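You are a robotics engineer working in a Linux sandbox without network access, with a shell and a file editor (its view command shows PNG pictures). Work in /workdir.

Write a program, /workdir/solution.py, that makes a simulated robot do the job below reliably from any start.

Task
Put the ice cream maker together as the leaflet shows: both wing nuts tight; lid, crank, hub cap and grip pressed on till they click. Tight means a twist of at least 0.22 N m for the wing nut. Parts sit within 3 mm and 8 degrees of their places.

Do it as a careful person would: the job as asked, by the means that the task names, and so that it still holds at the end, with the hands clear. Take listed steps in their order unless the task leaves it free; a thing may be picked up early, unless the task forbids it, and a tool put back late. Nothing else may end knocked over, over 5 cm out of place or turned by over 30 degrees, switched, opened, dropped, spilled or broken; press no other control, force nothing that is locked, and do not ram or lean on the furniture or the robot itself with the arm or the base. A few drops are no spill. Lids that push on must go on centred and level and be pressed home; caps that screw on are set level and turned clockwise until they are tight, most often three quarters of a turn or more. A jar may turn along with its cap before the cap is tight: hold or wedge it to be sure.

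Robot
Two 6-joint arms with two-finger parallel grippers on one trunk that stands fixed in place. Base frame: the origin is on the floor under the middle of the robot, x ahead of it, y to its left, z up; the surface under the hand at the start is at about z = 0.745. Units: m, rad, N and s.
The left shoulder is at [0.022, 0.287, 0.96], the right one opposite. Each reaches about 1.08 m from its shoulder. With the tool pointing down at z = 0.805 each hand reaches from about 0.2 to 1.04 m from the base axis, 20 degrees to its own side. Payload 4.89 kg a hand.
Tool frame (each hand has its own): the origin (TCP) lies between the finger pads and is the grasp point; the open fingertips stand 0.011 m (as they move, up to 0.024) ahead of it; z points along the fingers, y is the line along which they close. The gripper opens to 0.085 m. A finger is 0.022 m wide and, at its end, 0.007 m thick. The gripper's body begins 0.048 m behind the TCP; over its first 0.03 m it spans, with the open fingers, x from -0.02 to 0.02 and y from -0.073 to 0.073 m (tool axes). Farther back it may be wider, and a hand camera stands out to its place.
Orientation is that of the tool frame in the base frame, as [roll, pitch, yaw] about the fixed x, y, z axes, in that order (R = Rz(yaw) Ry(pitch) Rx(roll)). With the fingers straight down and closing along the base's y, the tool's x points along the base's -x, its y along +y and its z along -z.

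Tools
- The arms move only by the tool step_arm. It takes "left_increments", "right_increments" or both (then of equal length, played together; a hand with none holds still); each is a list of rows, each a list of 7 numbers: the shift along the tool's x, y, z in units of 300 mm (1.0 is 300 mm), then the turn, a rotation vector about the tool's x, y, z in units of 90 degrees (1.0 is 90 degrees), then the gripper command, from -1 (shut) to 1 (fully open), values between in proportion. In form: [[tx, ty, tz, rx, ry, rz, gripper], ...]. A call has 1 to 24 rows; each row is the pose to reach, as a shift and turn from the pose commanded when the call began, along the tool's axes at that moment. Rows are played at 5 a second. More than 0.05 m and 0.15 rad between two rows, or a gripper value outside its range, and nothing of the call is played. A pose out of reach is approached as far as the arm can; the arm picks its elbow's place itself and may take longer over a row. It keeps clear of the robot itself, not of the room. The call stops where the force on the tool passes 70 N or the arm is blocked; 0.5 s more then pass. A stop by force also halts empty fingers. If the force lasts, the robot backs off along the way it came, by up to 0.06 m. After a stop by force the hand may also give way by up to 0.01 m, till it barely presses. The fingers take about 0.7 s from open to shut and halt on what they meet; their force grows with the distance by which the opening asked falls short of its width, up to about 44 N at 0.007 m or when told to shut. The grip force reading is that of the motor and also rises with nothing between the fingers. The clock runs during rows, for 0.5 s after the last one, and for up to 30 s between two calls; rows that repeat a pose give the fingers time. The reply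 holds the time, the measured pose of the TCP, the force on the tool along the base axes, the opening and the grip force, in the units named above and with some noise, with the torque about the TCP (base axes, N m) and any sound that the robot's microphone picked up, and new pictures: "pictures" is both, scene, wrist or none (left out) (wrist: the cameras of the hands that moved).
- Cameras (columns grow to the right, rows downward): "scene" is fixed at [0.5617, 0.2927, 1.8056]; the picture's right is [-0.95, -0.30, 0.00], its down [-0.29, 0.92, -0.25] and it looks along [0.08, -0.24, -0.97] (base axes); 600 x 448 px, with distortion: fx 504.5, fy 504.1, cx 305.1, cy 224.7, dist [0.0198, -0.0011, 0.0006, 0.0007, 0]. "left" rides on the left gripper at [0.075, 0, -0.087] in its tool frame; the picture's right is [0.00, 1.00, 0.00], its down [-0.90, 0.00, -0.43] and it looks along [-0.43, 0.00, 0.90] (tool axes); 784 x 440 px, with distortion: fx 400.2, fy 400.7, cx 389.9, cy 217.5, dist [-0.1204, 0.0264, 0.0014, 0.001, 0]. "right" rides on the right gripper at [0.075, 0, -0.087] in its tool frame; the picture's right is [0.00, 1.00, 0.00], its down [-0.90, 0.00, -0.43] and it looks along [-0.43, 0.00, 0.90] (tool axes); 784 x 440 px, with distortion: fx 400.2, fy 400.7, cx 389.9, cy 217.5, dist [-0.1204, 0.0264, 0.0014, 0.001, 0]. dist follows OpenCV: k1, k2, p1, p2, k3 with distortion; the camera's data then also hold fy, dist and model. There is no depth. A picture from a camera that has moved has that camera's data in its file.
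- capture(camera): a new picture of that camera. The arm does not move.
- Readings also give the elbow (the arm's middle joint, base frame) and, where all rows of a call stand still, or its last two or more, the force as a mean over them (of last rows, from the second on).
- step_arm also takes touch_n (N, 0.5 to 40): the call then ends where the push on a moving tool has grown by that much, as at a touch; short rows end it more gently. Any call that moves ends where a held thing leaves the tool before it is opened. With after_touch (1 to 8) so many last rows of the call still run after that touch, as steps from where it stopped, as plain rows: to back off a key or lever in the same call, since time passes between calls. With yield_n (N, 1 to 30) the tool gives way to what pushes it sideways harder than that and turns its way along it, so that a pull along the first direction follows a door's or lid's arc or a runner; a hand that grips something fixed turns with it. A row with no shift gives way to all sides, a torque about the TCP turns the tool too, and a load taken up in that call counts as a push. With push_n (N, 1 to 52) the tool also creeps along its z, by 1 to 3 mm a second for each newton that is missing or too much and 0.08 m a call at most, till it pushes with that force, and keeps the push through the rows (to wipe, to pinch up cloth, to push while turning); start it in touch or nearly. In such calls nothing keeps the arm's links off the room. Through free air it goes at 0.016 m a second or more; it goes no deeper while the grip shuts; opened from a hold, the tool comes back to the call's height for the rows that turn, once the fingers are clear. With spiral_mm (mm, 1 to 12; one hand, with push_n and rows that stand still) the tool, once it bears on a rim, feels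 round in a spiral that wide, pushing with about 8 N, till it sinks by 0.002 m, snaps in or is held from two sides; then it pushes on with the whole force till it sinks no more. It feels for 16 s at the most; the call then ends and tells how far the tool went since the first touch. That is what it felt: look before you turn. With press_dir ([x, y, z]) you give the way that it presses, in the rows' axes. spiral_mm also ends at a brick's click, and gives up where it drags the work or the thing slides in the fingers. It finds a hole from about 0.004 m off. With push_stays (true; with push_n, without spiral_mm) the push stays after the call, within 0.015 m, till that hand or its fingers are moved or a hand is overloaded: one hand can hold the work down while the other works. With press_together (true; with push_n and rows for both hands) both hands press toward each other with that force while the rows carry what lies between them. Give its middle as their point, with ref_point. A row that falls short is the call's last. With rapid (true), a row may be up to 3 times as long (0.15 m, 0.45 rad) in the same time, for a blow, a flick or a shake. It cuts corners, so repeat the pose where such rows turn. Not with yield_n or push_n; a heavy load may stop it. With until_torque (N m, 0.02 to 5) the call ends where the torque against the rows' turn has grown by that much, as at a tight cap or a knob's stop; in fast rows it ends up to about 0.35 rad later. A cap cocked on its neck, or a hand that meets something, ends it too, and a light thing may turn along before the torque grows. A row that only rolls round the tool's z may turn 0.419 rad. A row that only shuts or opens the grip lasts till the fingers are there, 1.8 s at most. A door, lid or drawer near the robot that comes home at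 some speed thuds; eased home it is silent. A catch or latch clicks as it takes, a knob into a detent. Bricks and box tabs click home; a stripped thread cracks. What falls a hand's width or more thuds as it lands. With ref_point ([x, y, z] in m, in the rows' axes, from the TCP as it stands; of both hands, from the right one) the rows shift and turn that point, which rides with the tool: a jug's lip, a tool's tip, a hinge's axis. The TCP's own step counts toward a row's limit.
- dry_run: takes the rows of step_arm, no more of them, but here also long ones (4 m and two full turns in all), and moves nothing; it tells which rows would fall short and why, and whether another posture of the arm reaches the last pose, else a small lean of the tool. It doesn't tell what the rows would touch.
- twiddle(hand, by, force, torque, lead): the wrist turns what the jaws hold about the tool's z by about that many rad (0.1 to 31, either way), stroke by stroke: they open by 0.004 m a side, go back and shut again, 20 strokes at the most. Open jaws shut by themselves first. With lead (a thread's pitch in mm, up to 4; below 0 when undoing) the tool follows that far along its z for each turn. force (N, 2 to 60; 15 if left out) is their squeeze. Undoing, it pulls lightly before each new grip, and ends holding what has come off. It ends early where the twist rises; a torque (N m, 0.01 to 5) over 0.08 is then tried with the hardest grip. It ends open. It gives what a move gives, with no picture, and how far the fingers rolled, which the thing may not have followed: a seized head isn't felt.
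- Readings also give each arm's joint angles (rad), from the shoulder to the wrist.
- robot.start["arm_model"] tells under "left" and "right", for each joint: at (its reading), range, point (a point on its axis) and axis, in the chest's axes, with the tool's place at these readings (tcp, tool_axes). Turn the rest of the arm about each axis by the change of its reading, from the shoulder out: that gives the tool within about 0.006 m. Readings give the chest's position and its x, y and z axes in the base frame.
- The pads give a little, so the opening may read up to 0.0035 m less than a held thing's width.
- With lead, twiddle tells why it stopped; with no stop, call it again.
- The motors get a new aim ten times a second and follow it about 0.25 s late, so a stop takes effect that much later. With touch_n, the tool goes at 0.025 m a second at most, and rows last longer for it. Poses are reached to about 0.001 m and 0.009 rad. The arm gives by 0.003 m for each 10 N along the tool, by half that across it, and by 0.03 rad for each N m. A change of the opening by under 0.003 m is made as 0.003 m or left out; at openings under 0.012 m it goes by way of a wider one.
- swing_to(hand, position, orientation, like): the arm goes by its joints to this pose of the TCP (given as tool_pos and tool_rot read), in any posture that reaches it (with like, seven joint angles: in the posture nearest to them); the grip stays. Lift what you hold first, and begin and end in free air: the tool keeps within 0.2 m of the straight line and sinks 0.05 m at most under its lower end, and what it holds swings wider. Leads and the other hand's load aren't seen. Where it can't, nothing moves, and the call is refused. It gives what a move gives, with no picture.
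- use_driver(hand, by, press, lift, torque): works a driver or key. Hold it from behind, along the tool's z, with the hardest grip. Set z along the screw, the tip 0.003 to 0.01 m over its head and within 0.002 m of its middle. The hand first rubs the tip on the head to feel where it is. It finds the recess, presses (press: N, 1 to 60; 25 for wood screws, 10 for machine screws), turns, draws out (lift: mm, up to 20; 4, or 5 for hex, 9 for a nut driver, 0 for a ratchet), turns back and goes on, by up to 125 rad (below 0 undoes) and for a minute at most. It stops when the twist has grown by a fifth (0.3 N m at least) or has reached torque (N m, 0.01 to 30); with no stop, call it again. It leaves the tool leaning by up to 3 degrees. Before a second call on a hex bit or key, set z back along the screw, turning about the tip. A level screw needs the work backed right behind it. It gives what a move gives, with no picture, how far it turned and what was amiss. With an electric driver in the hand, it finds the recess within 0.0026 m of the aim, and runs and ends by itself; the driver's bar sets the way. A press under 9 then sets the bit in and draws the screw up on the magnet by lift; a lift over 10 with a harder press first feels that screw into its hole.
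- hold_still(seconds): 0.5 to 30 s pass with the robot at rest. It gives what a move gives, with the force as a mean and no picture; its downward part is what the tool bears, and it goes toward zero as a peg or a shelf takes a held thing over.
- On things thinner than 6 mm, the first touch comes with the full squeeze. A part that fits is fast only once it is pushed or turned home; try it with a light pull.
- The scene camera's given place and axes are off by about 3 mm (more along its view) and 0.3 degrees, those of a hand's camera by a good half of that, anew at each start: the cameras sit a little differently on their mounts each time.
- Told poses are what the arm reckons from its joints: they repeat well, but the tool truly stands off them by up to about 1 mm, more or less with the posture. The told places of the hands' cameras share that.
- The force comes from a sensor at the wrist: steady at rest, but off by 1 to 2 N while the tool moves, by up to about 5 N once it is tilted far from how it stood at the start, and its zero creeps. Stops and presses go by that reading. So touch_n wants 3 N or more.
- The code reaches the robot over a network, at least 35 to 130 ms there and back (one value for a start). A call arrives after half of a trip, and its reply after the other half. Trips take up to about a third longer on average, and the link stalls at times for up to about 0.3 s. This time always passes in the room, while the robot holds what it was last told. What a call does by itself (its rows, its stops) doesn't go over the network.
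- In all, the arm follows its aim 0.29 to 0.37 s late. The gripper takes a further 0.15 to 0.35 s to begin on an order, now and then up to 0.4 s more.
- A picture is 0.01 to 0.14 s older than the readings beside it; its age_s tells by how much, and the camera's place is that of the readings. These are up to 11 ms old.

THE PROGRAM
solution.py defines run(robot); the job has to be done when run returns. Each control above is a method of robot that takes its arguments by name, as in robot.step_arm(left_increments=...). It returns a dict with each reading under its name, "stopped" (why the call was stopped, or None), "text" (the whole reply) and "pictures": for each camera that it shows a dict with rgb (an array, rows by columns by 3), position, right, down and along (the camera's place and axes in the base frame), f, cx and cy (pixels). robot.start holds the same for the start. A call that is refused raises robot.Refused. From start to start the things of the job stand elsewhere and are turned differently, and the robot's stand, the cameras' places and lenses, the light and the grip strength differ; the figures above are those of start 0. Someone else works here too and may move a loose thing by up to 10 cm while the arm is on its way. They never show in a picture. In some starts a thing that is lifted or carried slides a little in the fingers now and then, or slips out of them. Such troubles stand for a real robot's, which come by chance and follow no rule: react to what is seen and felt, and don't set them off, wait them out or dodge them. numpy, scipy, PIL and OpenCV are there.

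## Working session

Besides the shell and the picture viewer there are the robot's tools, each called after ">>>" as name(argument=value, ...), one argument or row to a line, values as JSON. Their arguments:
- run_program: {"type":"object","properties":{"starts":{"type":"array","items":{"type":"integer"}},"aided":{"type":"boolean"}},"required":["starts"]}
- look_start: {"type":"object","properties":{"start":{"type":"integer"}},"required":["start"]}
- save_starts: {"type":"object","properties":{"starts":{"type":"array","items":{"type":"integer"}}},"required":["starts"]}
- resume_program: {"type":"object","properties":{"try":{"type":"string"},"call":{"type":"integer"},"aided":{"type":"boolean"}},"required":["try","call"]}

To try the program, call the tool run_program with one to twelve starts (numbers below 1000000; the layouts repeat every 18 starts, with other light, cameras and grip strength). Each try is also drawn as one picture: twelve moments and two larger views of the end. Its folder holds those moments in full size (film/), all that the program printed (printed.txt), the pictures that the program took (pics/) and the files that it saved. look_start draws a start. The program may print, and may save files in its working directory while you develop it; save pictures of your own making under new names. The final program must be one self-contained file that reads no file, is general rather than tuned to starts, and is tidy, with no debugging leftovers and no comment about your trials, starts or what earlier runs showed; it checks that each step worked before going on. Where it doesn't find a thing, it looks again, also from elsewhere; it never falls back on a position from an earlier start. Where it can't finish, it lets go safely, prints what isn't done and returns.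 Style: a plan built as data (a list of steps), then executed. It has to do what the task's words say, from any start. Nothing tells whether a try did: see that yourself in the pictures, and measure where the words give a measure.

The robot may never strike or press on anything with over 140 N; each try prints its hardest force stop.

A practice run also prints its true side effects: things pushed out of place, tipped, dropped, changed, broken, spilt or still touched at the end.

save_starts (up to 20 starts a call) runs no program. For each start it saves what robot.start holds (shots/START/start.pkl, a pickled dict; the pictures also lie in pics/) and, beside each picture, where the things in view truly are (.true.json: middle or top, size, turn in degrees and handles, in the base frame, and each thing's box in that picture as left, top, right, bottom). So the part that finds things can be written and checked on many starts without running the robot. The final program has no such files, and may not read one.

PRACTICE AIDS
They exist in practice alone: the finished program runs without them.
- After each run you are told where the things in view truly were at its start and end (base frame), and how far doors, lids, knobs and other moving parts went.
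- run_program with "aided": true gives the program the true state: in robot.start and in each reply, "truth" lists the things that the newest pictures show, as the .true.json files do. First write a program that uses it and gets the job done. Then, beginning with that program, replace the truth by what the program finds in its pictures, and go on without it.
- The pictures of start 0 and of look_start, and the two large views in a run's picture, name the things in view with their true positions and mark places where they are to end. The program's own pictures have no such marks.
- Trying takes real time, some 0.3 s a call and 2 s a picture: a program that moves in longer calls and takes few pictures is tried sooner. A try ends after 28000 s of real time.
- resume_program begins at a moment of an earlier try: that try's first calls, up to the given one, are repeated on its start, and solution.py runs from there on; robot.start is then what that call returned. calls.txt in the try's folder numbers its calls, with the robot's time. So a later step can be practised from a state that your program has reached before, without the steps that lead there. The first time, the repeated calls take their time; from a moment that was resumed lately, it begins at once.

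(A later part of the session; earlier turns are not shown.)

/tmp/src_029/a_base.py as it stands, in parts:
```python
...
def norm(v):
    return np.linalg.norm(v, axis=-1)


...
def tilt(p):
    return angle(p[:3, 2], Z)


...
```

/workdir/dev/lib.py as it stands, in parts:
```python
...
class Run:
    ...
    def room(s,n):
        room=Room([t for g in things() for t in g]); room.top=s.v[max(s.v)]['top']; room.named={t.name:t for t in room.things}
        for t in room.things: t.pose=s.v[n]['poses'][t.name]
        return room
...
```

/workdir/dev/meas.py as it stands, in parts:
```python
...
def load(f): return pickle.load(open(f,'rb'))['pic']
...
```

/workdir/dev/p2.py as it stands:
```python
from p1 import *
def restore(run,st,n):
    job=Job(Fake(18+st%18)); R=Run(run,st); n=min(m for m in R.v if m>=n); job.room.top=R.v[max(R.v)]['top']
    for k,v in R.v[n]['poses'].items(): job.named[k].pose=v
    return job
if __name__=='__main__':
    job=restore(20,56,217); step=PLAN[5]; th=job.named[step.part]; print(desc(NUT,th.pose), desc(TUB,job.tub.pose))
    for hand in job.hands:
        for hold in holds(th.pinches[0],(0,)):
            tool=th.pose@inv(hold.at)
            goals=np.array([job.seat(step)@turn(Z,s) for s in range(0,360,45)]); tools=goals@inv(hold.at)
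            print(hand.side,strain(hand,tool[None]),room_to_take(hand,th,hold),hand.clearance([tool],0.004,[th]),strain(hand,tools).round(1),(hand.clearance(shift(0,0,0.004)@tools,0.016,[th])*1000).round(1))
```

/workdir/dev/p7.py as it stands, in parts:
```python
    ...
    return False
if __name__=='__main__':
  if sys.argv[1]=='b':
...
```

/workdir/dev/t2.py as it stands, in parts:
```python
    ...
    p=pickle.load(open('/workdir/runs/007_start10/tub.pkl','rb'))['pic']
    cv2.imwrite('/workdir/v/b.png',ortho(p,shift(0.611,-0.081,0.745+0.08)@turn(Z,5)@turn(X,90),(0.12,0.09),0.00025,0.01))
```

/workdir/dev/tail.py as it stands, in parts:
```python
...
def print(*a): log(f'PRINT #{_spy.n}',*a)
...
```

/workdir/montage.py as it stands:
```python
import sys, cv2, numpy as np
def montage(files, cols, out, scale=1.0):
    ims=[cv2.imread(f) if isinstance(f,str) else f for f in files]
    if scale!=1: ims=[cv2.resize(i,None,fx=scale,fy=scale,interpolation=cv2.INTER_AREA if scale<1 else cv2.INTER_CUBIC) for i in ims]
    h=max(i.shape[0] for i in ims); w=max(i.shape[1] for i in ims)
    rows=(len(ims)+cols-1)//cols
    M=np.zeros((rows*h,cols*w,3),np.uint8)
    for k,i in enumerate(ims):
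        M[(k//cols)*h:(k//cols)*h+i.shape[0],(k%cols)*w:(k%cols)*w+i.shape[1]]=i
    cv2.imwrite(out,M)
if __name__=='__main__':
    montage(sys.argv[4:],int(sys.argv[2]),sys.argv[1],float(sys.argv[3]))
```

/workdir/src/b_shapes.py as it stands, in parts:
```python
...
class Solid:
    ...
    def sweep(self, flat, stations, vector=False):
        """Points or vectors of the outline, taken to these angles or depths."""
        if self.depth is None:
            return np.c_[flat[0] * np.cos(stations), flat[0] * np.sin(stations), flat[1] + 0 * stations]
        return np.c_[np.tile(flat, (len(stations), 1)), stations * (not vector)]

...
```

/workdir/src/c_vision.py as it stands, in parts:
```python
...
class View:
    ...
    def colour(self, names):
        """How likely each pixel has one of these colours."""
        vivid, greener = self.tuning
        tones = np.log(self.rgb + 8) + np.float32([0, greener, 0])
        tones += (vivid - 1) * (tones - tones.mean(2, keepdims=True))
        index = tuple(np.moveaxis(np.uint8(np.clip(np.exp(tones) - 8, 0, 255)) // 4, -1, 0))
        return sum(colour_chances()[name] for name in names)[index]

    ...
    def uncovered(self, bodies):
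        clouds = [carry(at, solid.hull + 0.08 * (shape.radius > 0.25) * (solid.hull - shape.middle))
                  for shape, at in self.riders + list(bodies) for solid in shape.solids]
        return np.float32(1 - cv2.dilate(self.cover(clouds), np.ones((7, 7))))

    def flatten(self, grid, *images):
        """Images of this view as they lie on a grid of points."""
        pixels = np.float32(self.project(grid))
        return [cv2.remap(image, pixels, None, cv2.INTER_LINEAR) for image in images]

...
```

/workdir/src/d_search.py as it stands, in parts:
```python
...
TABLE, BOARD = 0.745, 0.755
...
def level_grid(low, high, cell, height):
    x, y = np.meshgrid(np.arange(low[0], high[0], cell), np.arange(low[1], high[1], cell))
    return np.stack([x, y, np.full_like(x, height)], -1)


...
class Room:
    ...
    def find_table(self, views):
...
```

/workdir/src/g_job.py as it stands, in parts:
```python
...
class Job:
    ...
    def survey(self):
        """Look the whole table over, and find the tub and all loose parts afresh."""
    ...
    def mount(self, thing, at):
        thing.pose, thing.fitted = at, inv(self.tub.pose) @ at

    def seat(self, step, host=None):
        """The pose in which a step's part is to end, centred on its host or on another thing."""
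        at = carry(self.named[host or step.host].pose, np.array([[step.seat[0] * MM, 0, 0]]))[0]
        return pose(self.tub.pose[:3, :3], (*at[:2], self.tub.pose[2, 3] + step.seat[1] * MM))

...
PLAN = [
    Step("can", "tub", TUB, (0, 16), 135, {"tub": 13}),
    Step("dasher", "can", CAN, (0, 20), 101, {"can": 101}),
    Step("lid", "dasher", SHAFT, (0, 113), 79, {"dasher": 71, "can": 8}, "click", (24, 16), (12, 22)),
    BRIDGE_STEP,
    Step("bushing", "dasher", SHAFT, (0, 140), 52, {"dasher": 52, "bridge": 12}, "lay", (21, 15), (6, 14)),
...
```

```bash
cd /workdir && ls dev && cat dev/tail.py && cat dev/build.sh && cat runs/033_start2024/pics/003_left.json && ls runs/033_start2024/pics | grep png | tr '\n' ' '
```

```text
a1.py
bd.py
build.sh
c1.py
c2.py
c3.py
cal2.py
clicks.py
collect.py
collect2.py
e1.py
e2.py
e3.py
e4.py
e5.py
e6.py
e7.py
exlib.py
exlib2.py
fake.py
g1.py
g2.py
g3.py
inject1.py
lab.py
last.py
lf.py
lib.py
m1.py
m2.py
meas.py
ov.sh
p1.py
p2.py
p3.py
p4.py
p5.py
p6.py
p7.py
p8.py
par.sh
rs.py
s1.py
s2.py
sheet.py
show.py
slips.py
t1.py
t2.py
t3.py
t4.py
t5.py
t6.py
tail.py
tune.py
v1.py
x_screw.py
x_servo.py
x_strip.py


# ================= development logging
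import pickle, traceback, time
np.set_printoptions(precision=1, suppress=True, linewidth=200)
_log=open('log.txt','w'); _print=print
def log(*a): _log.write(' '.join(map(str,a))+'\n'); _log.flush()
def print(*a): log(f'PRINT #{_spy.n}',*a)
_TN={'tub':'ice cream maker tub','can':'cream can','dasher':'dasher','bridge':'freezer bridge','bushing':'shaft bushing','lid':'cream can lid','first wing nut':'wing nut','second wing nut':'wing nut','crank':'freezer crank','hub cap':'hub cap','grip':'crank grip'}
_all={}
class Spy:
    def __init__(s,r): s.r=r; s.start=r.start; s.Refused=r.Refused; s.truth=[]; s.n=0; s.t=0; s.pics=[]
    def __getattr__(s,name):
        def call(**k):
            s.n+=1; r=getattr(s.r,name)(**k)
            if name=='capture':
                if r.get('truth'):
                    s.truth=r['truth']
                    for q in s.truth: _all[q['name'],tuple(np.round(q['centre'][:2],2)) if q['name']=='wing nut' else 0]=q
                return r
            s.t=r['time_s']; h=k.get('hand') or ('left' if 'left_increments' in k else 'right')
            opts={a:b for a,b in k.items() if 'increments' not in a and a!='press_dir'}
            extra={a[:28]:str(b)[:90] for a,b in r.items() if not a.startswith(('left_','right_','chest','stopped')) and a not in('text','pictures','time_s','truth') and 'joints allow' not in a}
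            rows=k.get(h+'_increments',[])
            if opts or extra or r['stopped'] or len(rows)==1 or r[h+'_ft_force'][2]>20:
                log(f"   #{s.n} t={s.t} {h[0]} n={len(rows)} p={np.array(r[h+'_tool_pos'])*1000} F={r[h+'_ft_force']} Mz={r[h+'_ft_torque'][2]} w={r[h+'_gripper_width']*1000:.1f}",opts or '',(r['stopped'] or '')[14:70].split(': ')[-1],extra or '')
            return r
        return call
def _err(name,shape,at):
    ts=[t for t in _spy.truth if t['name']==_TN.get(name)]
    if at is None: return 'none'
    c=carry(at,shape.middle[None])[0]; out=f"c={c*1000} yaw={heading(at[:3,0]):.0f} tilt={tilt(at):.1f}"
    if ts:
        t=min(ts,key=lambda t:norm(c-t['centre'])); out+=f" ERR={(c-t['centre'])*1000} true yaw={t['yaw']} tilt={t['tilt']}"
    return out
_fits=[]; _refine=refine
def refine(*a,**k):
    f=_refine(*a,**k); _fits.append(f); del _fits[:-80]; return f
def _fit(f): return f"share={f.share:.2f} {np.array(f.shares)*100} seen={np.array(f.seen)*100}" if f else 'nofit'
def _wrap(cls,name,after=None,before=None):
    f=getattr(cls,name)
    def g(self,*a,**k):
        pre=before(self,*a,**k) if before else None
        r=f(self,*a,**k)
        if after: after(self,r,pre,*a,**k)
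        return r
    setattr(cls,name,g)
def _sv(j):
    out=[]
    for t in j.room.things:
        ts=[q for q in _all.values() if q['name']==_TN.get(t.name)]
        if t.fitted is None and t.name in _TN: out.append(t.name.split()[-1]+':'+('NONE' if t.pose is None else '?' if not ts else f"{min(norm(t.middle-q['centre']) for q in ts)*1000:.0f}"))
    return ' '.join(out)+f" tub={j.tub.middle*1000} yaw={heading(j.tub.pose[:3,0]):.0f} true={[q['yaw'] for q in _all.values() if 'tub' in q['name']]} boards={[(j.named[k].middle[:2]*100).round().tolist() for k in ('right board','left board') if j.named[k].pose is not None]}"
_wrap(Job,'survey',lambda j,r,p:log(f'survey #{_spy.n} t={_spy.t}',_sv(j)))
_wrap(Room,'polish',lambda j,r,p,t,at,v:log(f' polish #{_spy.n}',t.name,_fit(r),_err(t.name,t.shape,r.pose)))
_wrap(Job,'sight',lambda j,r,p,st,v:log(f' sight #{_spy.n}',st.host,_fit(_fits[-1]),'moved',(j.seat(st)[:3,3]-p[:3,3])*1000,_err(st.host,j.named[st.host].shape,j.named[st.host].pose)),lambda j,st,v:j.seat(st))
_wrap(Job,'fit_tub',lambda j,r,p,v,*a:a or log(f' tub #{_spy.n}',_fit(r),'moved',(r.pose-j.tub.pose)[:3,3]*1000,f"{heading(r.pose[:3,0])-heading(j.tub.pose[:3,0]):.2f}"))
def _g(j,r,p,h,hold,v):
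    r=max(_fits,key=lambda f:f.share+0.08*(f is _fits[0]))
    got=inv(v.eye@inv(h.lens.eye))@r.pose; pin=np.array([hold.pinch.at])*MM
    log(f' gauge #{_spy.n}',_fit(r),'shift',(carry(got,pin)-carry(p,pin))[0]*1000,'turn',np.degrees(rotvec(got@inv(p))),'SLID' if h.held_at is not p else '',_err(h.load.name,h.load.shape,h.tool@h.held_at))
_wrap(Job,'gauge',_g,lambda j,h,*a,**k:_fits.clear() or h.held_at)
_wrap(Job,'take',lambda j,r,p,h,t,hold:log(f' took #{_spy.n}',_fit(_fits[-1]),f'w={h.width*1000:.1f}'),lambda j,h,t,hold:log(f' take #{_spy.n}',h.side,t.name,hold.pinch.at,f'open={hold.opening*1000:.0f} cost={hold.cost:.1f} lean {180-tilt(t.pose@inv(hold.at)):.0f}->{180-tilt(hold.goal@inv(hold.at)):.0f} tilt {tilt(t.pose):.0f}->{tilt(hold.goal):.0f}',hold.goal[:3,3]*1000))
_wrap(Job,'drag',lambda j,r,p,t:log(f' dragged #{_spy.n}',t.name,t.middle*1000),lambda j,t:log(f' drag #{_spy.n}',t.name,t.middle*1000))
_wrap(Job,'fit',None,lambda j,st:log(f'STEP {st.part} t={_spy.t} #{_spy.n}'))
_wrap(Job,'pass_ledge',lambda j,r,p,h,g,st,l:log(f' ledge #{_spy.n} {l} calls={_spy.n-p} off={(r-g)[:2,3]*1000} h={j.height(h,st):.1f}'),lambda *a:_spy.n)
_wrap(Job,'drop',lambda j,r,p,h,g,st,l:r or log(f' catch #{_spy.n} h={j.height(h,st):.1f} aim={(g-j.seat(st))[:2,3]*1000} foot={(h.tool@h.held_at-j.seat(st))[:2,3]*1000} F={h.force}'))
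_wrap(Job,'dip',lambda j,r,p,h,g,st,l:log(f' dip #{_spy.n} {r} h={j.height(h,st):.1f} aim={(g-j.seat(st))[:2,3]*1000} foot={(h.tool@h.held_at-j.seat(st))[:2,3]*1000} F={h.force}'))
_fit0=Job.fit
def _fit1(j,st):
    try: return _fit0(j,st)
    except Trouble: raise
    except Exception: log('Error',traceback.format_exc()); raise
Job.fit=_fit1
_wrap(Job,'feel_top',lambda j,r,p,h,*a:log(f' felt #{_spy.n}',(h.held_at-p)[:3,3]*1000),lambda j,h,*a:h.held_at)
_wrap(Job,'insert',lambda j,r,p,h,g,st:log(f' inserted #{_spy.n} h={j.height(h,st):.1f}'))
for _n in ('lay','click','screw'): _wrap(Job,_n,lambda j,r,p,h,st:log(f' finished #{_spy.n} h={(j.named[st.part].pose-j.seat(st))[2,3]*1000:.1f} clicks={h.clicks}'))
_wrap(Job,'press_top',lambda j,r,p,h,st,at:log(f' pressed #{_spy.n} h={(j.named[st.part].pose-j.seat(st))[2,3]*1000:.1f} clicks={h.clicks}'))
_wrap(Job,'stroke',lambda j,r,p,h,**k:log(f' stroke #{_spy.n} p={(h.tool@h.held_at)[:3,3]*1000} M={h.resistance:.2f} F={h.force} w={h.width*1000:.1f} {r}'))
_tw=[]
_wrap(Hand,'twist',lambda h,r,p,d,*a,**k:_tw.append(round(float(h.resistance),2)) if d==3 else None)
_wrap(Job,'tighten',lambda j,r,p,h:log(f' tighten #{_spy.n} {_tw} {r}'),lambda *a:_tw.clear())
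_wrap(Job,'examine',lambda j,r,p,st,v:log(f' examine #{_spy.n}',_fit(r),'off',(r.pose[:3,3]-j.seat(st)[:3,3])*1000,_err(st.part,j.named[st.part].shape,r.pose)))
_views=[]
def _seen(h,v,p): _views.append(dict(n=_spy.n,side=h.side,eye=v.eye,tool=h.tool,width=h.width,tuning=v.tuning,lens=h.lens.eye,load=h.load and h.load.name,held=h.held_at,truth=_spy.truth,poses={t.name:t.pose for t in h.room.things},top=h.room.top))
_wrap(Hand,'look',_seen)
_run=run
def run(robot):
    global _spy
    _spy=Spy(robot); t0=time.time()
    try: _run(_spy)
    except Exception: log(traceback.format_exc()); _print(traceback.format_exc()[-400:])
    finally: log('END t',_spy.t,'real',round(time.time()-t0),'cpu',round(time.process_time()),'MB',__import__('resource').getrusage(0).ru_maxrss//1024); pickle.dump(_views,open('views.pkl','wb'))
#!/bin/bash
cd /workdir; cat src/[a-z]_*.py "$@" > solution.py; python -c "import ast;ast.parse(open('solution.py').read())" && wc -l solution.py
{"position": [0.4246, 0.1206, 1.167], "right": [0.0015, 1.0, 0.0005], "down": [0.9033, -0.0015, 0.429], "along": [0.429, -0.0002, -0.9033], "f": 400.2, "cx": 389.9, "cy": 217.5, "fy": 400.7, "dist": [-0.1204, 0.0264, 0.0014, 0.001, 0], "model": "radial", "age_s": 0.141}000_left.png 000_right.png 000_scene.png 003_left.png 006_left.png 008_left.png 010_left.png 013_left.png 015_left.png 019_right.png 021_right.png 023_right.png 026_right.png 028_right.png 030_right.png 034_left.png 037_left.png 039_left.png 042_left.png 044_left.png 047_left.png 050_left.png 059_left.png 072_left.png 074_left.png 077_left.png 079_left.png 081_left.png 083_left.png 086_left.png 088_left.png 091_right.png 094_right.png 096_right.png 098_right.png 100_right.png 103_right.png 107_left.png 109_left.png 111_left.png 113_left.png 116_left.png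 118_left.png 121_right.png 123_right.png 126_right.png 128_right.png 130_right.png 132_right.png 136_right.png 138_right.png 140_right.png 143_right.png 145_right.png 148_right.png 152_left.png 154_left.png 156_left.png 158_left.png 160_left.png 162_left.png 166_right.png 168_right.png 170_right.png 172_right.png 174_right.png 176_right.png 180_left.png 182_left.png 184_left.png 189_left.png 191_left.png 193_left.png 197_left.png 199_left.png 201_left.png 206_left.png 208_left.png 210_left.png 214_left.png 217_left.png 219_left.png 223_left.png 225_left.png 227_left.png 232_left.png 234_left.png 236_left.png 240_left.png 242_left.png 244_left.png 249_left.png 251_left.png 253_left.png 257_left.png 259_left.png 261_left.png 266_left.png 268_left.png 270_left.png 274_left.png 276_left.png 278_left.png 283_left.png 285_left.png 287_left.png 289_left.png 291_left.png 295_left.png 299_left.png 301_left.png 303_left.png 
```

>>> save_starts(
  starts=[2024],
)

```text
shots/2024: start.pkl, pics/000_scene.true.json, pics/000_right.true.json, pics/000_left.true.json
```

```bash
cd /workdir && cat src/c_vision.py && cat dev/rs.py && cat dev/fake.py | head -60 && sed -n 140,272p runs/033_start2024/calls.txt | awk '{printf "%s:%s:%s ", $1,$2,substr($4,1,1)}'
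```

```text
# ---------------------------------------------------------------- vision

def camera_pose(picture):
    return rigid(pose(np.array([picture["right"], picture["down"], picture["along"]]).T, picture["position"]))


FAINT = 0.045  # relative change of colour per pixel that makes half an edge
PALETTE = {
    "table": [(90, 52, 26), (98, 66, 44), (120, 72, 38), (136, 84, 48), (148, 98, 63), (159, 113, 80), (165, 104, 60),
              (181, 120, 72), (200, 145, 96), (185, 147, 111), (222, 176, 130)],
    "board": [(100, 72, 42), (138, 104, 66), (166, 133, 88), (182, 152, 104), (197, 162, 111), (200, 171, 122),
              (216, 191, 143), (224, 207, 166)],
    "red": [(37, 4, 2), (59, 7, 3), (82, 14, 5), (120, 24, 14), (170, 40, 26), (178, 53, 39), (187, 69, 55),
            (197, 92, 77), (209, 131, 114), (215, 160, 145)],
    "brass": [(68, 28, 4), (84, 40, 4), (98, 52, 4), (116, 70, 12), (154, 104, 30), (198, 155, 58), (218, 198, 97),
              (232, 215, 130)],
    "steel": [(8, 7, 6), (22, 19, 16), (42, 30, 17), (54, 46, 38), (84, 66, 44), (112, 95, 78), (118, 107, 93),
              (156, 145, 132), (190, 181, 170), (225, 221, 215), (245, 243, 238)],
    "walnut": [(32, 10, 3), (47, 18, 5), (54, 28, 14), (69, 32, 12), (84, 42, 22), (100, 52, 26), (101, 58, 36),
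               (116, 75, 53), (140, 100, 80)],
}


@functools.lru_cache(maxsize=None)
def colour_chances():
    """For each colour of the palette, a table by red, green and blue of how likely a pixel has it."""
    def tone(rgb):
        red, green, blue = np.log(np.float32(rgb) + 8).T
        return np.c_[(red - green) / 0.05, (green - blue) / 0.06, (red + green + blue) / 0.6]

    tones = tone(np.mgrid[1.5:256:4, 1.5:256:4, 1.5:256:4].reshape(3, -1).T)
    near = {name: sum((1 + np.sum((tones - shade) ** 2, 1) / 8) ** -6 for shade in tone(shades))
            for name, shades in PALETTE.items()}
    total = sum(near.values())
    return {name: np.float32(value / total).reshape(64, 64, 64) for name, value in near.items()}


def slopes_of(rgb):
    """The relative change of each colour per pixel, to the right and downward."""
    level = cv2.GaussianBlur(rgb, (0, 0), 5) + 25
    return [cv2.Scharr(rgb, -1, dx, 1 - dx) / (32 * level) for dx in (1, 0)]


class View:
    """A picture, where it was taken from, and what rode in front of the camera."""

    def __init__(self, picture, eye, riders=(), tuning=(1.0, 0.0)):
        self.eye, self.riders, self.tuning = eye, list(riders), tuning
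        self.rgb = cv2.GaussianBlur(np.float32(picture["rgb"]), (0, 0), 0.7)
        self.slopes = slopes_of(self.rgb)
        self.focal = np.array([picture["f"], picture.get("fy", picture["f"])])
        self.centre = np.array([picture["cx"], picture["cy"]])
        self.dist = picture.get("dist", np.zeros(5))
        self.size = np.array(self.rgb.shape[1::-1])

    def colour(self, names):
        """How likely each pixel has one of these colours."""
        vivid, greener = self.tuning
        tones = np.log(self.rgb + 8) + np.float32([0, greener, 0])
        tones += (vivid - 1) * (tones - tones.mean(2, keepdims=True))
        index = tuple(np.moveaxis(np.uint8(np.clip(np.exp(tones) - 8, 0, 255)) // 4, -1, 0))
        return sum(colour_chances()[name] for name in names)[index]

    def cover(self, clouds):
        """The pixels that lie within any of these clouds of points."""
        out = np.zeros(self.size[::-1], np.uint8)
        for points in clouds:
            points = points[(points - self.eye[:3, 3]) @ self.eye[:3, 2] > 0.02]
            if len(points):
                cv2.fillConvexPoly(out, cv2.convexHull(np.int32(self.project(points))), 1)
        return out

    def uncovered(self, bodies):
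        clouds = [carry(at, solid.hull + 0.08 * (shape.radius > 0.25) * (solid.hull - shape.middle))
                  for shape, at in self.riders + list(bodies) for solid in shape.solids]
        return np.float32(1 - cv2.dilate(self.cover(clouds), np.ones((7, 7))))

    def flatten(self, grid, *images):
        """Images of this view as they lie on a grid of points."""
        pixels = np.float32(self.project(grid))
        return [cv2.remap(image, pixels, None, cv2.INTER_LINEAR) for image in images]

    def moved(self, by):
        out = copy.copy(self)
        out.eye, out.riders = by @ self.eye, [(shape, by @ at) for shape, at in self.riders]
        return out

    def project(self, points):
        p = (points - self.eye[:3, 3]) @ self.eye[:3, :3]
        x, y = np.clip(np.moveaxis(p[..., :2] / np.maximum(p[..., 2:], 1e-3), -1, 0), -2, 2)
        k1, k2, p1, p2, k3 = self.dist
        r = x * x + y * y
        return np.stack([x * k + 2 * p1 * x * y + p2 * (r + 2 * x * x),
                         y * k + 2 * p2 * x * y + p1 * (r + 2 * y * y)], -1) * self.focal + self.centre

    def frames(self, pixels, border=3):
        return ((pixels > border) & (pixels < self.size - 1 - border)).all(-1)

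    def sees(self, points, bodies=()):
        """Which of the points lie in the picture with nothing before them."""
        seen = self.frames(self.project(points))
        if seen.any():
            seen[seen] = unhidden(points[seen], self.eye[:3, 3], self.riders + list(bodies))
        return seen


def balance(views):
    """Tune the colours of one camera's views to the palette, going by the table's wood."""
    red, green, blue = np.log(np.vstack([view.rgb[::4, ::4].reshape(-1, 3) for view in views]) + 8).T
    light = (red + green + blue) / 3
    wood = (red - green > max(0.22, 0.75 * np.percentile(red - green, 85))) & (np.abs(light - 4.75) < 0.4)
    if wood.any():
        vivid = np.median((0.84 - 0.3 * (light - 4.75))[wood] / (red - blue)[wood].clip(0.1))
        greener = np.median((0.54 * red + 0.46 * blue - green)[wood])
        for view in views:
            view.tuning = float(np.clip(vivid, 0.7, 1.4)), float(np.clip(greener, -0.06, 0.06))


def unhidden(points, eye, bodies, depth=-0.2 * MM):
    """Whether the lines from the points to the eye keep out of the bodies."""
    free = np.ones(len(points), bool)
    for shape, at in bodies:
        start = carry(inv(at), points)
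        line = carry(inv(at), eye[None]) - start
        line[line == 0] = 1e-9
        ends = np.sort([(shape.low - start) / line, (shape.high - start) / line], 0)
        enter, leave = np.maximum(ends[0].max(1), 0), np.minimum(ends[1].min(1), 1)
        ask = free & (enter < leave)
        if ask.any():
            count = int(np.clip(((leave - enter) * norm(line))[ask].max() / (1.5 * MM), 4, 60))
            shares = enter[ask, None] + (leave - enter)[ask, None] * (np.arange(count) + 0.5) / count
            probes = start[ask, None] + shares[..., None] * line[ask, None]
            free[ask] = shape.distance(probes.reshape(-1, 3)).reshape(shares.shape).min(1) > depth
    return free


def outline(shape, eye, most):
    """Evenly spaced points on the edges that a shape shows to an eye, all in the shape's frame.

    Gives the points, the way across each edge, points just clear of the surface, and the length each stands for.
    """
    edges = shape.edges
    rays = unit(eye - edges[:, 0])
    facing = np.einsum("nij,nj->ni", edges[:, 2:4], rays) > 0
    rim = (facing[:, 0] != facing[:, 1]) & (edges[:, 4, 1] > 0)
    keep = rim | (facing.all(1) & (edges[:, 4, 0] > 0))
    edges, rays, rim = edges[keep], rays[keep], rim[keep]
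    across = np.cross(rays, edges[:, 1])
    summed = np.cumsum(norm(across))
    count = min(most, len(edges))
    picks = np.searchsorted(summed, (np.arange(count) + 0.5) * summed[-1] / count)
    edges, across, rim = edges[picks], unit(across[picks]), rim[picks]
    outward = unit(edges[:, 2] + edges[:, 3])
    across *= np.where(np.sum(across * outward, 1) < 0, -1, 1)[:, None]
    probes = edges[:, 0] + 0.4 * MM * outward
    seen = unhidden(probes, eye, [(shape, np.eye(4))])
    return edges[seen, 0], across[seen], probes[seen], summed[-1] / count * np.where(rim[seen], 1, 0.6)


class Contour:
    """The part of a posed shape's outline that is in sight in a view."""

    def __init__(self, shape, at, view, bodies=(), most=260):
        points, across, probes, lengths = outline(shape, carry(inv(at), view.eye[None, :3, 3])[0], most)
        seen = view.sees(carry(at, probes), bodies)
        self.seen = seen.mean() if len(seen) else 0
        self.points, self.across = carry(at, points[seen]), across[seen] @ at[:3, :3].T
        self.pixels = view.project(self.points)
        along = unit(view.project(self.points + 1e-4 * np.cross(self.across, unit(self.points - view.eye[:3, 3])))
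                     - self.pixels)
        self.normals = along[:, ::-1] * (1, -1)
        self.scale = np.sum((view.project(self.points + 1e-4 * self.across) - self.pixels) * self.normals, 1) / 1e-4
        self.normals *= np.sign(self.scale)[:, None]
        self.scale = np.abs(self.scale)
        self.weight = self.scale * lengths[seen]

    def find_edges(self, view, reach):
        """Where edges cross each point's normal within reach (pixels), and how clear they are."""
        steps = np.arange(-np.ceil(reach) - 1, np.ceil(reach) + 2)
        where = np.float32(self.pixels[:, None] + steps[:, None] * self.normals[:, None])
        gx, gy = (cv2.remap(slope, where, None, cv2.INTER_LINEAR) for slope in view.slopes)
        nx, ny = self.normals.T[:, :, None, None]
        slope, astray = norm(gx * nx + gy * ny), norm(gx * ny - gy * nx)[:, 1:-1]
        before, here, after = slope[:, :-2], slope[:, 1:-1], slope[:, 2:]
        peak = (here > before) & (here >= after)
        offsets = steps[1:-1] + peak * (after - before) / np.where(peak, 2 * (2 * here - before - after), 1)
        return offsets, peak * clearness(here, astray)


def clearness(slope, astray):
    """How surely a slope across an edge, with another along it, is that edge."""
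    square = slope ** 2 + 1e-9
    return square / (square + FAINT ** 2) * (square / (square + astray ** 2)) ** 4


@dataclass
class Fit:
    pose: np.ndarray
    shares: list  # for each view, the share of the expected edges that it shows
    seen: list  # for each view, the share of the shape that is in sight

    @property
    def share(self):
        return np.average(self.shares, weights=np.add(self.seen, 1e-6))


def judge(shape, at, views, bodies=(), blur=0.9):
    shares, seen = [], []
    for view in views:
        contour = Contour(shape, at, view, bodies)
        seen.append(contour.seen)
        if len(contour.points) < 5:
            shares.append(0.0)
            continue
        offsets, clear = contour.find_edges(view, 3)
        hits = (clear * np.exp(-0.5 * (offsets / blur) ** 2)).max(1)
        shares.append(np.average(hits, weights=contour.weight))
    return Fit(at, shares, seen)


def refine(shape, start, views, bodies=(), give=(20, 20, 20, 30, 30, 30), axes=None, blurs=(4, 2.5, 1.5, 1, 0.8)):
    """Move a posed shape till its edges lie on those in the pictures.

    give is how far it may be off: mm along and degrees about the given axes.
    """
    axes = shift(carry(start, shape.middle[None])) if axes is None else rigid(axes)
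    give = np.r_[np.array(give[:3]) * MM, np.radians(give[3:])]
    at = start = rigid(start)
    for blur in blurs:
        rows, offsets, clear, weight = [], [], [], []
        for view in views:
            contour = Contour(shape, at, view, bodies)
            if len(contour.points) >= 5:
                across, arms = contour.across @ axes[:3, :3], carry(inv(axes), contour.points)
                rows.append(np.c_[across, np.cross(arms, across)] * contour.scale[:, None])
                found = contour.find_edges(view, 2.5 * blur + 1)
                offsets.append(found[0])
                clear.append(found[1])
                weight.append(contour.weight)
        if not rows:
            break
        rows, offsets, clear, weight = map(np.concatenate, (rows, offsets, clear, weight))
        so_far = inv(axes) @ at @ inv(start) @ axes
        so_far, step = np.r_[so_far[:3, 3], rotvec(so_far)], np.zeros(6)
        for _ in range(5):
            likely = clear * np.exp(-0.5 * ((offsets - (rows @ step)[:, None]) / blur) ** 2)
            total = likely.sum(1) + 1e-9
            trust = weight * total / (total + 0.25) / (3 * blur ** 2)
            aims = (likely * offsets).sum(1) / total
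            step = np.linalg.solve(rows.T @ (rows * trust[:, None]) + np.diag(give ** -2.0),
                                   rows.T @ (aims * trust) - so_far / give ** 2)
        at = axes @ pose(Rotation.from_rotvec(step[3:]).as_matrix(), step[:3]) @ inv(axes) @ at
    return judge(shape, at, views, bodies)
"""re-surveys of earlier tries: is the tub found, also when it was reckoned elsewhere"""
from p2 import *
for run,st,n in [(20,55,221),(20,55,269),(20,59,147),(20,71,100),(20,71,596),(21,74,464),(21,75,567),(21,75,627),(21,76,137),(21,76,316),(21,83,86),(21,72,26)]:
    R=Run(run,st); ns=[m for m in sorted(R.v) if m<=n][-12:]; views=[R.view(m) for m in ns]
    T=[t for m in ns for t in R.v[m]['truth'] if t['name'].endswith('tub')][-1]
    out=[]
    for off in (np.eye(4),shift(0.03,0.05,0)):
        job=restore(run,st,ns[0])
        if job.tub.pose is not None:
            for t in job.room.things:
                if t.loose and t.pose is not None:
                    if norm(t.pose[:2,3]-job.tub.pose[:2,3])<0.1 and t.middle[2]>0.8: job.mount(t,t.pose)
                    else: t.pose=None
            job.move_tub(off@job.tub.pose@turn(Z,20*(off[0,3]>0)))
            s0=job.fit_tub(views).share
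        else: s0=0
        t0=time.time(); job.find_tub(views)
        out.append(f"first={s0:.2f} err={np.round((job.tub.middle-T['centre'])*1000,1)} yaw={heading(job.tub.pose[:3,0]):.0f} {time.time()-t0:.0f}s")
    print(st,n,len(job.assembly),'true',T['yaw'],*out)
"""a stand-in robot that only follows the rows, to try the planning offline"""
from lib import *
class Fake:
    class Refused(Exception): pass
    def __init__(s,st):
        s.start=pickle.load(open(f'/workdir/shots/{st}/start.pkl','rb'))
        s.start['truth']=[t for f in glob.glob(f'/workdir/shots/{st}/pics/*.true.json') for t in json.load(open(f))['things']]
        s.r={k:v for k,v in s.start.items() if k not in('pictures','truth')}; s.calls=0; s.least=0; s.strokes=0; s.r['stopped']=None; s.r['heard']='snap'
    def T(s,h): return pose(Rotation.from_euler('xyz',s.r[h+'_tool_rot']).as_matrix(),s.r[h+'_tool_pos'])
    def step_arm(s,**k):
        for h in('left','right'):
            rows=k.get(h+'_increments')
            if rows:
                assert len(rows)<=24; T=s.T(h); prev=np.eye(4)
                for r in rows:
                    D=pose(Rotation.from_rotvec(np.array(r[3:6])*np.pi/2).as_matrix(),np.array(r[:3])*0.3)
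                    d,a=gap(prev,D); assert d<0.05 and a<(24 if not np.any(r[:5]) else 8.59),(d,a); prev=D
                T=T@D; s.r[h+'_tool_pos']=T[:3,3]; s.r[h+'_tool_rot']=Rotation.from_matrix(T[:3,:3]).as_euler('xyz')
                s.r[h+'_gripper_width']=max(s.least,(rows[-1][6]+1)*0.0425)
                s.r['time_s']=round(s.r['time_s']+0.2*len(rows)+0.6,1); s.calls+=1
        return dict(s.r)
    def capture(s,camera):
        p=dict(s.start['pictures'][camera])
        if camera!='scene':
            e=s.T(camera)@CAMERA; p.update(position=e[:3,3],right=e[:3,0],down=e[:3,1],along=e[:3,2])
        return {'pictures':{camera:p}}
140:292.5:s 141:292.6:c 142:294.3:s 143:294.4:c 144:296.2:s 145:296.2:c 146:298.6:s 147:298.7:c 148:300.5:s 149:300.5:c 150:302.3:s 151:302.4:c 152:333.9:s 153:338.0:s 154:338.1:c 155:340.2:s 156:340.3:c 157:342.9:s 158:343.0:c 159:347.8:s 160:349.1:s 161:351.6:s 162:351.6:c 163:354.3:s 164:354.3:c 165:356.3:s 166:356.4:c 167:361.5:s 168:362.8:s 169:364.9:s 170:364.9:c 171:367.1:s 172:367.2:c 173:369.8:s 174:369.9:c 175:374.6:s 176:376.0:s 177:378.4:s 178:378.5:c 179:381.1:s 180:381.2:c 181:384.1:s 182:384.2:c 183:389.0:s 184:391.3:s 185:393.3:s 186:393.4:c 187:395.6:s 188:395.6:c 189:398.2:s 190:398.5:c 191:403.1:s 192:404.5:s 193:406.9:s 194:407.0:c 195:409.6:s 196:409.6:c 197:411.6:s 198:411.7:c 199:415.8:s 200:417.2:s 201:419.2:s 202:419.3:c 203:421.5:s 204:421.6:c 205:424.2:s 206:424.2:c 207:428.8:s 208:430.1:s 209:432.6:s 210:432.7:c 211:435.3:s 212:435.3:c 213:437.5:s 214:437.6:c 215:442.2:s 216:443.6:s 217:445.6:s 218:445.7:c 219:447.9:s 220:447.9:c 221:450.5:s 222:450.6:c 223:455.0:s 224:456.3:s 225:458.8:s 226:458.9:c 227:461.5:s 228:461.5:c 229:463.5:s 230:463.6:c 231:467.4:s 232:468.8:s 233:470.8:s 234:470.9:c 235:473.1:s 236:473.1:c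 237:475.7:s 238:475.8:c 239:480.2:s 240:481.6:s 241:484.0:s 242:484.1:c 243:486.7:s 244:486.8:c 245:488.7:s 246:488.8:c 247:492.9:s 248:494.3:s 249:496.3:s 250:496.4:c 251:498.6:s 252:498.6:c 253:501.2:s 254:501.3:c 255:507.8:s 256:507.8:c 257:512.4:s 258:512.5:c 259:517.6:s 260:522.6:s 261:522.6:c 262:526.6:s 263:528.2:s 264:532.1:s 265:532.1:c 266:534.7:s 267:534.8:c 268:536.8:s 269:536.8:c 270:541.0:s 271:542.3:s 272:544.9:s 
```

```bash
cd /workdir && cat dev/lib.py | head -40; cat > dev/r1.py <<'EOF'
"""replay the surveys of an unaided try from its saved pictures"""
import sys
from fake import *
from PIL import Image
run,st=sys.argv[1],int(sys.argv[2])
D=f'/workdir/runs/{run}_start{st}/pics/'
names=sorted(f[:-4] for f in os.listdir(D) if f.endswith('.png') and not f.startswith('000'))
class Rep(Fake):
    k=0
    def capture(s,camera):
        n=names[s.k]; s.k+=1; assert n.endswith(camera),(n,camera)
        p=json.load(open(D+n+'.json')); p['rgb']=np.array(Image.open(D+n+'.png').convert('RGB'))
        return {'pictures':{camera:p}}
R=Rep(st); job=Job(R)
TN={'tub':'ice cream maker tub','can':'cream can','dasher':'dasher','bridge':'freezer bridge','bushing':'shaft bushing','lid':'cream can lid','first wing nut':'wing nut','second wing nut':'wing nut','crank':'freezer crank','hub cap':'hub cap','grip':'crank grip'}
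def show():
    for t in job.room.things:
        ts=[q for q in R.start['truth'] if q['name']==TN.get(t.name)]
        print('  ',t.name,'NONE' if t.pose is None else f"{np.round(t.middle*1000)} tilt={tilt(t.pose):.0f} "+(f"err={min(norm(t.middle-q['centre']) for q in ts)*1000:.0f}" if ts else ''))
if __name__=='__main__':
    job.survey(); print('survey 1'); show()
    job.mount(job.named['can'],job.seat(PLAN[0]))
    R.k=names.index('077_left')
    for i in (2,3):
        job.survey(); print('survey',i,names[R.k-1]); show()
        pickle.dump({t.name:(t.pose,t.fitted) for t in job.room.things},open(f'/tmp/sv{i}.pkl','wb'))
EOF
cd dev && time python r1.py 033 2024
```

```text
"""load the program's modules into one namespace, plus tools for looking at fits"""
import sys,pickle,glob,json,time,os
sys.path.insert(0,'/workdir')
for _f in sorted(glob.glob('/workdir/src/[a-z]_*.py')): exec(compile(open(_f).read(),_f,'exec'))
from montage import montage
np.set_printoptions(precision=4,suppress=True,linewidth=170)
def eye_of(p):
    U,_,V=np.linalg.svd(np.array([p['right'],p['down'],p['along']]).T); return pose(U@V,p['position'])
def view_of(p,w=0.085,hand=True):
    e=eye_of(p); T=e@inv(CAMERA)
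    return View(p,e,[(s,T@a) for s,a in gripper(w)] if hand else [])
def overlay(view,items,size=500,bodies=(),pad=1.25,centre=None,rad=None):
    s,a=items[0]; c=carry(a,s.middle[None]) if centre is None else np.array([centre]); px=view.project(c)[0]
    r=(s.radius if rad is None else rad)*pad*view.focal[0]/max(0.03,((c[0]-view.eye[:3,3])@view.eye[:3,2])); k=size/2/r
    M=np.array([[k,0,size/2-k*px[0]],[0,k,size/2-k*px[1]]])
    im=cv2.warpAffine(np.uint8(view.rgb[:,:,::-1]),M,(size,size),flags=cv2.INTER_CUBIC)
    for (s,a),col in zip(items,[(0,255,0),(255,0,255),(255,255,0)]*5):
        C=Contour(s,a,view,bodies,most=400)
        for p in C.pixels:
            q=M@np.r_[p,1]; cv2.circle(im,(int(q[0]*16),int(q[1]*16)),14,col,-1,cv2.LINE_AA,4)
    return im[::-1,::-1].copy()
SH={'ice cream maker tub':TUB,'cream can':CAN,'dasher':DASHER,'freezer bridge':BRIDGE,'shaft bushing':BUSHING,'cream can lid':LID,'wing nut':NUT,'freezer crank':CRANK,'hub cap':CAP,'crank grip':GRIP,'second ice cream maker parts board':RAIL_BOARD,'first ice cream maker parts board':PEG_BOARD,'ice cream maker leaflet':LEAFLET}
def true_pose(t):
    s=SH[t['name']]; R=turn(Z,t['yaw'])
    if t['tilt']>60: R=R@turn(X,t['tilt'])
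    return shift(t['centre'])@R@shift(-s.middle)
def desc(s,a): return f"c={np.round(carry(a,s.middle[None])[0],4)} yaw={heading(a[:3,0]):.1f} tilt={tilt(a):.1f}"
def dview(p,eye,w=0.085):
    T=eye_of(p)@inv(CAMERA)
    return View(p,eye,[(s,T@a) for s,a in gripper(w)])
def dataset(st): return pickle.load(open(f'/workdir/data/{st}.pkl','rb'))
def survey_views(d,scene=True):
    vs=[dview(p,e) for h in('left','right') for p,e in d['survey'][h]]
    return vs+([View(d['scene'],eye_of(d['scene']))] if scene else [])
class Run:
    """the views of a try, by call number"""
    def __init__(s,run,st):
        s.dir=glob.glob(f'/workdir/runs/{int(run):03d}_start{st}')[0]; s.v={d['n']:d for d in pickle.load(open(s.dir+'/views.pkl','rb'))}
        s.f=dict(zip(sorted(s.v),sorted([f for f in glob.glob(s.dir+'/pics/*.png') if '/000_' not in f and 'scene' not in f],key=lambda f:int(os.path.basename(f).split('_')[0]))))
        s.lens={d['side']:(d['lens'],d['tuning']) for d in s.v.values()}
survey 1
   leaflet NONE
   tub [733.  45. 827.] tilt=0 err=1
   right board [819. 115. 759.] tilt=0 
   left board [731. 374. 756.] tilt=0 
   bridge [989. 189. 767.] tilt=120 err=391
   crank NONE
   dasher NONE
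   lid [592. 399. 766.] tilt=0 err=2
   can [749. 450. 808.] tilt=0 err=1
   bushing [628. 278. 765.] tilt=2 err=2
   hub cap NONE
   grip NONE
   first wing nut NONE
   second wing nut NONE
survey 2 103_right
   leaflet NONE
   tub [733.  45. 826.] tilt=0 err=0
   right board [819. 115. 759.] tilt=0 
   left board [731. 374. 756.] tilt=0 
   bridge [ 859. -179.  763.] tilt=18 err=2
   crank [ 579. -156.  763.] tilt=94 err=1
   dasher NONE
   lid NONE
   can [733.  45. 813.] tilt=0 err=405
   bushing [ 855. -176.  768.] tilt=162 err=507
   hub cap [ 547. -326.  753.] tilt=178 err=2
   grip [ 716. -425.  758.] tilt=86 err=2
   first wing nut [ 635. -256.  765.] tilt=1 err=1
   second wing nut [ 698. -239.  765.] tilt=1 err=1
survey 3 132_right
   leaflet NONE
   tub [732.  45. 826.] tilt=0 err=1
   right board [819. 115. 759.] tilt=0 
   left board [731. 374. 756.] tilt=0 
   bridge [ 859. -180.  763.] tilt=18 err=1
   crank [1016. -117.  777.] tilt=149 err=438
   dasher [ 980. -152.  767.] tilt=99 err=458
   lid [1068. -180.  781.] tilt=57 err=749
   can [732.  45. 813.] tilt=0 err=405
   bushing NONE
   hub cap [ 546. -326.  753.] tilt=179 err=2
   grip [ 717. -425.  759.] tilt=88 err=1
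   first wing nut [1156. -154.  771.] tilt=138 err=464
   second wing nut [ 635. -256.  765.] tilt=1 err=1
real	2m33.141s
user	3m24.818s
sys	0m0.475s
```

```bash
cd /workdir && python - <<'EOF'
from PIL import Image, ImageDraw
D='runs/033_start2024/pics/'
ns=['003_left','006_left','008_left','010_left','013_left','015_left','136_right','138_right','140_right','143_right','145_right','148_right']
ns=['003_left','006_left','008_left','010_left','013_left','015_left','072_left','074_left','077_left','136_right','180_left','182_left']
W,H=523,294
im=Image.new('RGB',(3*W,4*H))
for i,n in enumerate(ns):
    p=Image.open(D+n+'.png').convert('RGB').resize((W,H)); ImageDraw.Draw(p).text((4,4),n,fill=(0,255,255)); im.paste(p,(i%3*W,i//3*H))
im.save('v/a.png')
EOF
```

```text
(no output)
```

View /workdir/v/a.png

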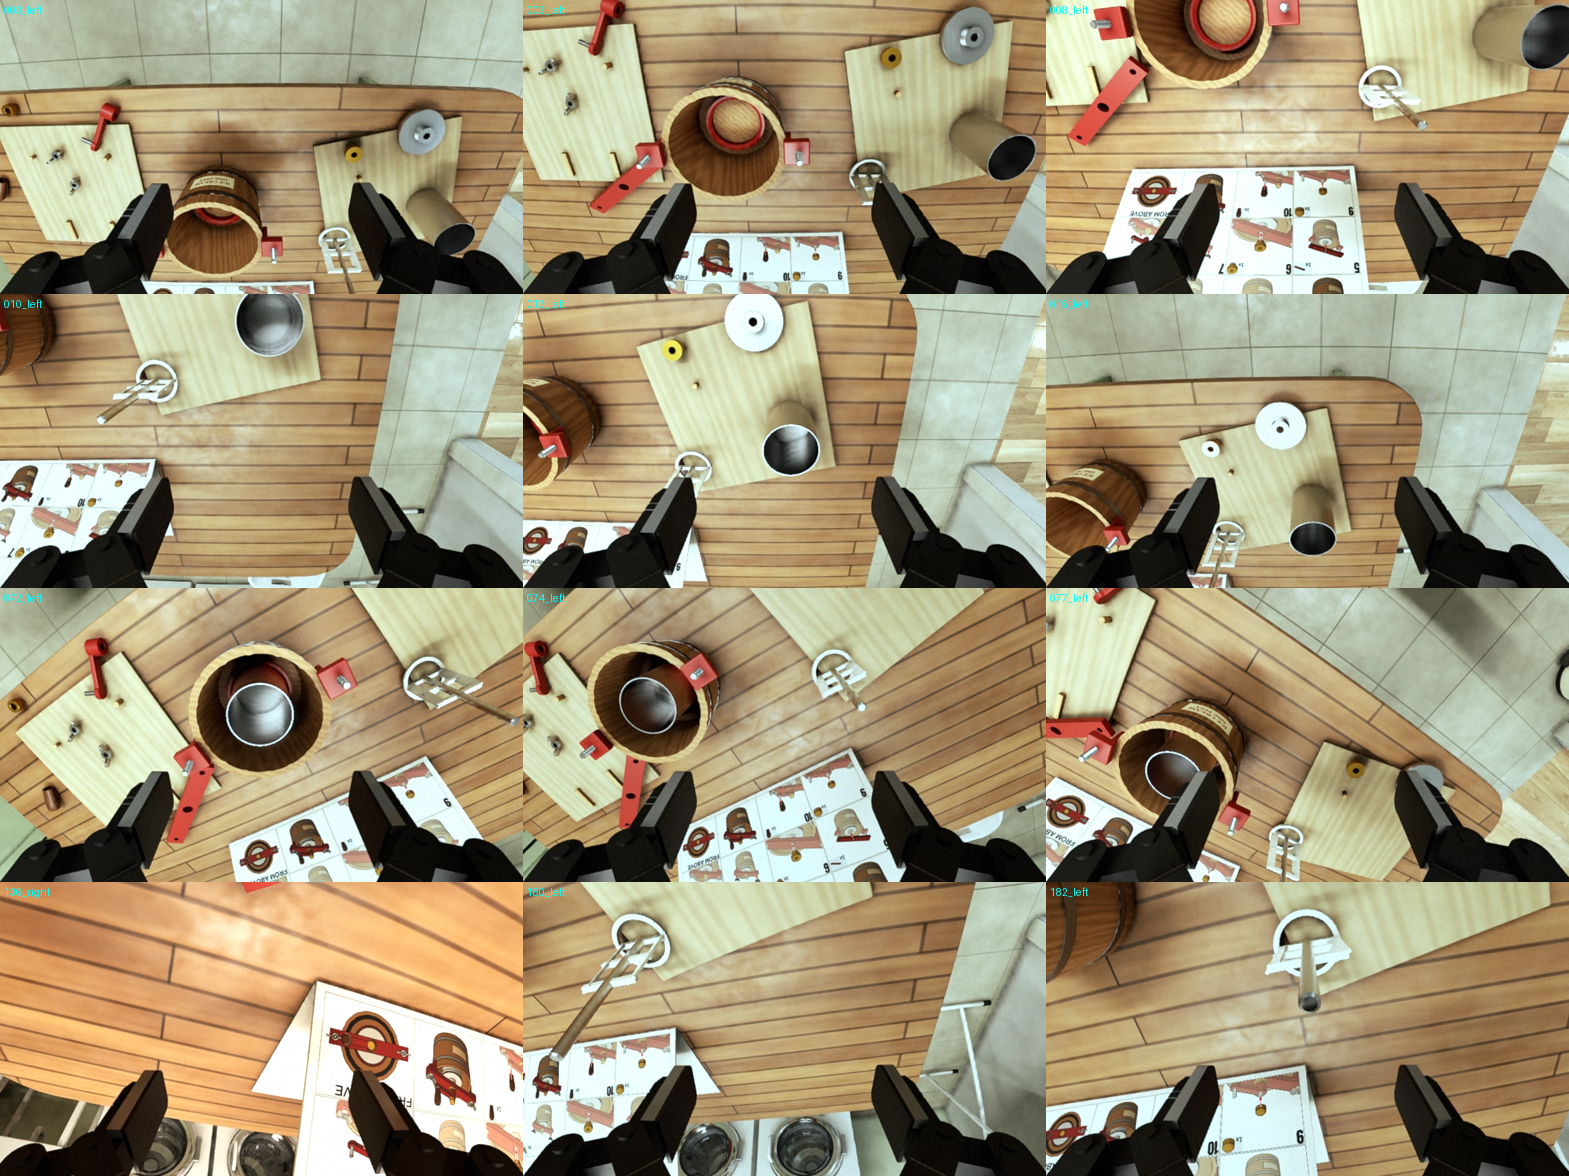

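```bash
cd /workdir/dev && cat > r2.py <<'EOF'
from r1 import *
def topview(views,top,name,extra=()):
    grid=level_grid((0.2,-1.1),(1.6,1.1),0.005,TABLE)
    wood,seen=np.sum([v.flatten(grid,v.colour(['table'])*v.uncovered([]),v.uncovered([])) for v in views],0)
    rgb=np.sum([v.flatten(grid,v.rgb*v.uncovered([])[...,None])[0] for v in views],0)/(seen[...,None]+1e-3)
    a=np.uint8(np.clip(rgb[...,::-1],0,255)).copy(); b=np.uint8(np.dstack([255*wood/(seen+0.1)]*3)).copy()
    for im in (a,b):
        cv2.polylines(im,[np.int32((top[:,:2]-(0.2,-1.1))/0.005)],True,(0,255,0),1)
    return np.hstack([a,b])
views=[v for h in job.hands for v in job.sweep(h)]
print([h.lens.tuning for h in job.hands],job.overview.tuning)
job.room.find_table(views)
pickle.dump((views,),open('/tmp/v1.pkl','wb')) if 0 else None
ims=[topview(views,job.room.top,'a')]
job.sweeps=1; R.k=names.index('077_left')
v2=[v for h in job.hands for v in job.sweep(h)]
job.room.find_table(v2); ims.append(topview(v2,job.room.top,'b'))
cv2.imwrite('/workdir/v/a.png',cv2.resize(np.hstack(ims),None,fx=1.5,fy=1.5))
out=[]
for v in (views[1],views[2],views[7],views[8]):
    out.append(np.hstack([np.uint8(v.rgb[...,::-1]),np.uint8(255*np.dstack([v.colour(['steel']),v.colour(['board']),v.colour(['table'])]))]))
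cv2.imwrite('/workdir/v/b.png',cv2.resize(np.vstack(out),None,fx=0.8,fy=0.8))
EOF
python r2.py 033 2024; grep -n "LEAFLET" -A3 ../src/b_shapes.py | head -30; python - <<'EOF'
import json,glob
for f in glob.glob('/workdir/shots/2024/pics/*.true.json'):
    for t in json.load(open(f))['things']:
        if 'leaflet' in t['name'] or 'board' in t['name']: print(f[-20:],t)
EOF
```

```text
[(1.3000438213348389, -0.03215217590332031), (0.9421942234039307, -0.009961128234863281)] (1.1047894954681396, 0.002614736557006836)
217:LEAFLET = Shape(Solid([(-95, 0), (100, 0), (97, 265)], depth=(-210, 210), at=SIDEWAYS, step=10))
218-
219-
220-def fingertip(width):
/000_scene.true.json {'name': 'second ice cream maker parts board', 'centre': [0.72, -0.24, 0.759], 'size': [0.27, 0.28, 0.028], 'yaw': -90.0, 'tilt': 0, 'foot_top_z': [0.745, 0.773], 'box': [279, 65, 436, 213]}
/000_scene.true.json {'name': 'first ice cream maker parts board', 'centre': [0.731, 0.374, 0.756], 'size': [0.27, 0.28, 0.023], 'yaw': -77.0, 'tilt': 0, 'foot_top_z': [0.745, 0.768], 'box': [85, 230, 251, 395]}
/000_right.true.json {'name': 'second ice cream maker parts board', 'centre': [0.72, -0.24, 0.759], 'size': [0.27, 0.28, 0.028], 'yaw': -90.0, 'tilt': 0, 'foot_top_z': [0.745, 0.773], 'box': [366, 41, 664, 302]}
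/000_right.true.json {'name': 'first ice cream maker parts board', 'centre': [0.731, 0.374, 0.756], 'size': [0.27, 0.28, 0.023], 'yaw': -77.0, 'tilt': 0, 'foot_top_z': [0.745, 0.768]}
s/000_left.true.json {'name': 'second ice cream maker parts board', 'centre': [0.72, -0.24, 0.759], 'size': [0.27, 0.28, 0.028], 'yaw': -90.0, 'tilt': 0, 'foot_top_z': [0.745, 0.773], 'box': [-13, 176, 153, 368]}
s/000_left.true.json {'name': 'first ice cream maker parts board', 'centre': [0.731, 0.374, 0.756], 'size': [0.27, 0.28, 0.023], 'yaw': -77.0, 'tilt': 0, 'foot_top_z': [0.745, 0.768], 'box': [392, 159, 639, 386]}
```

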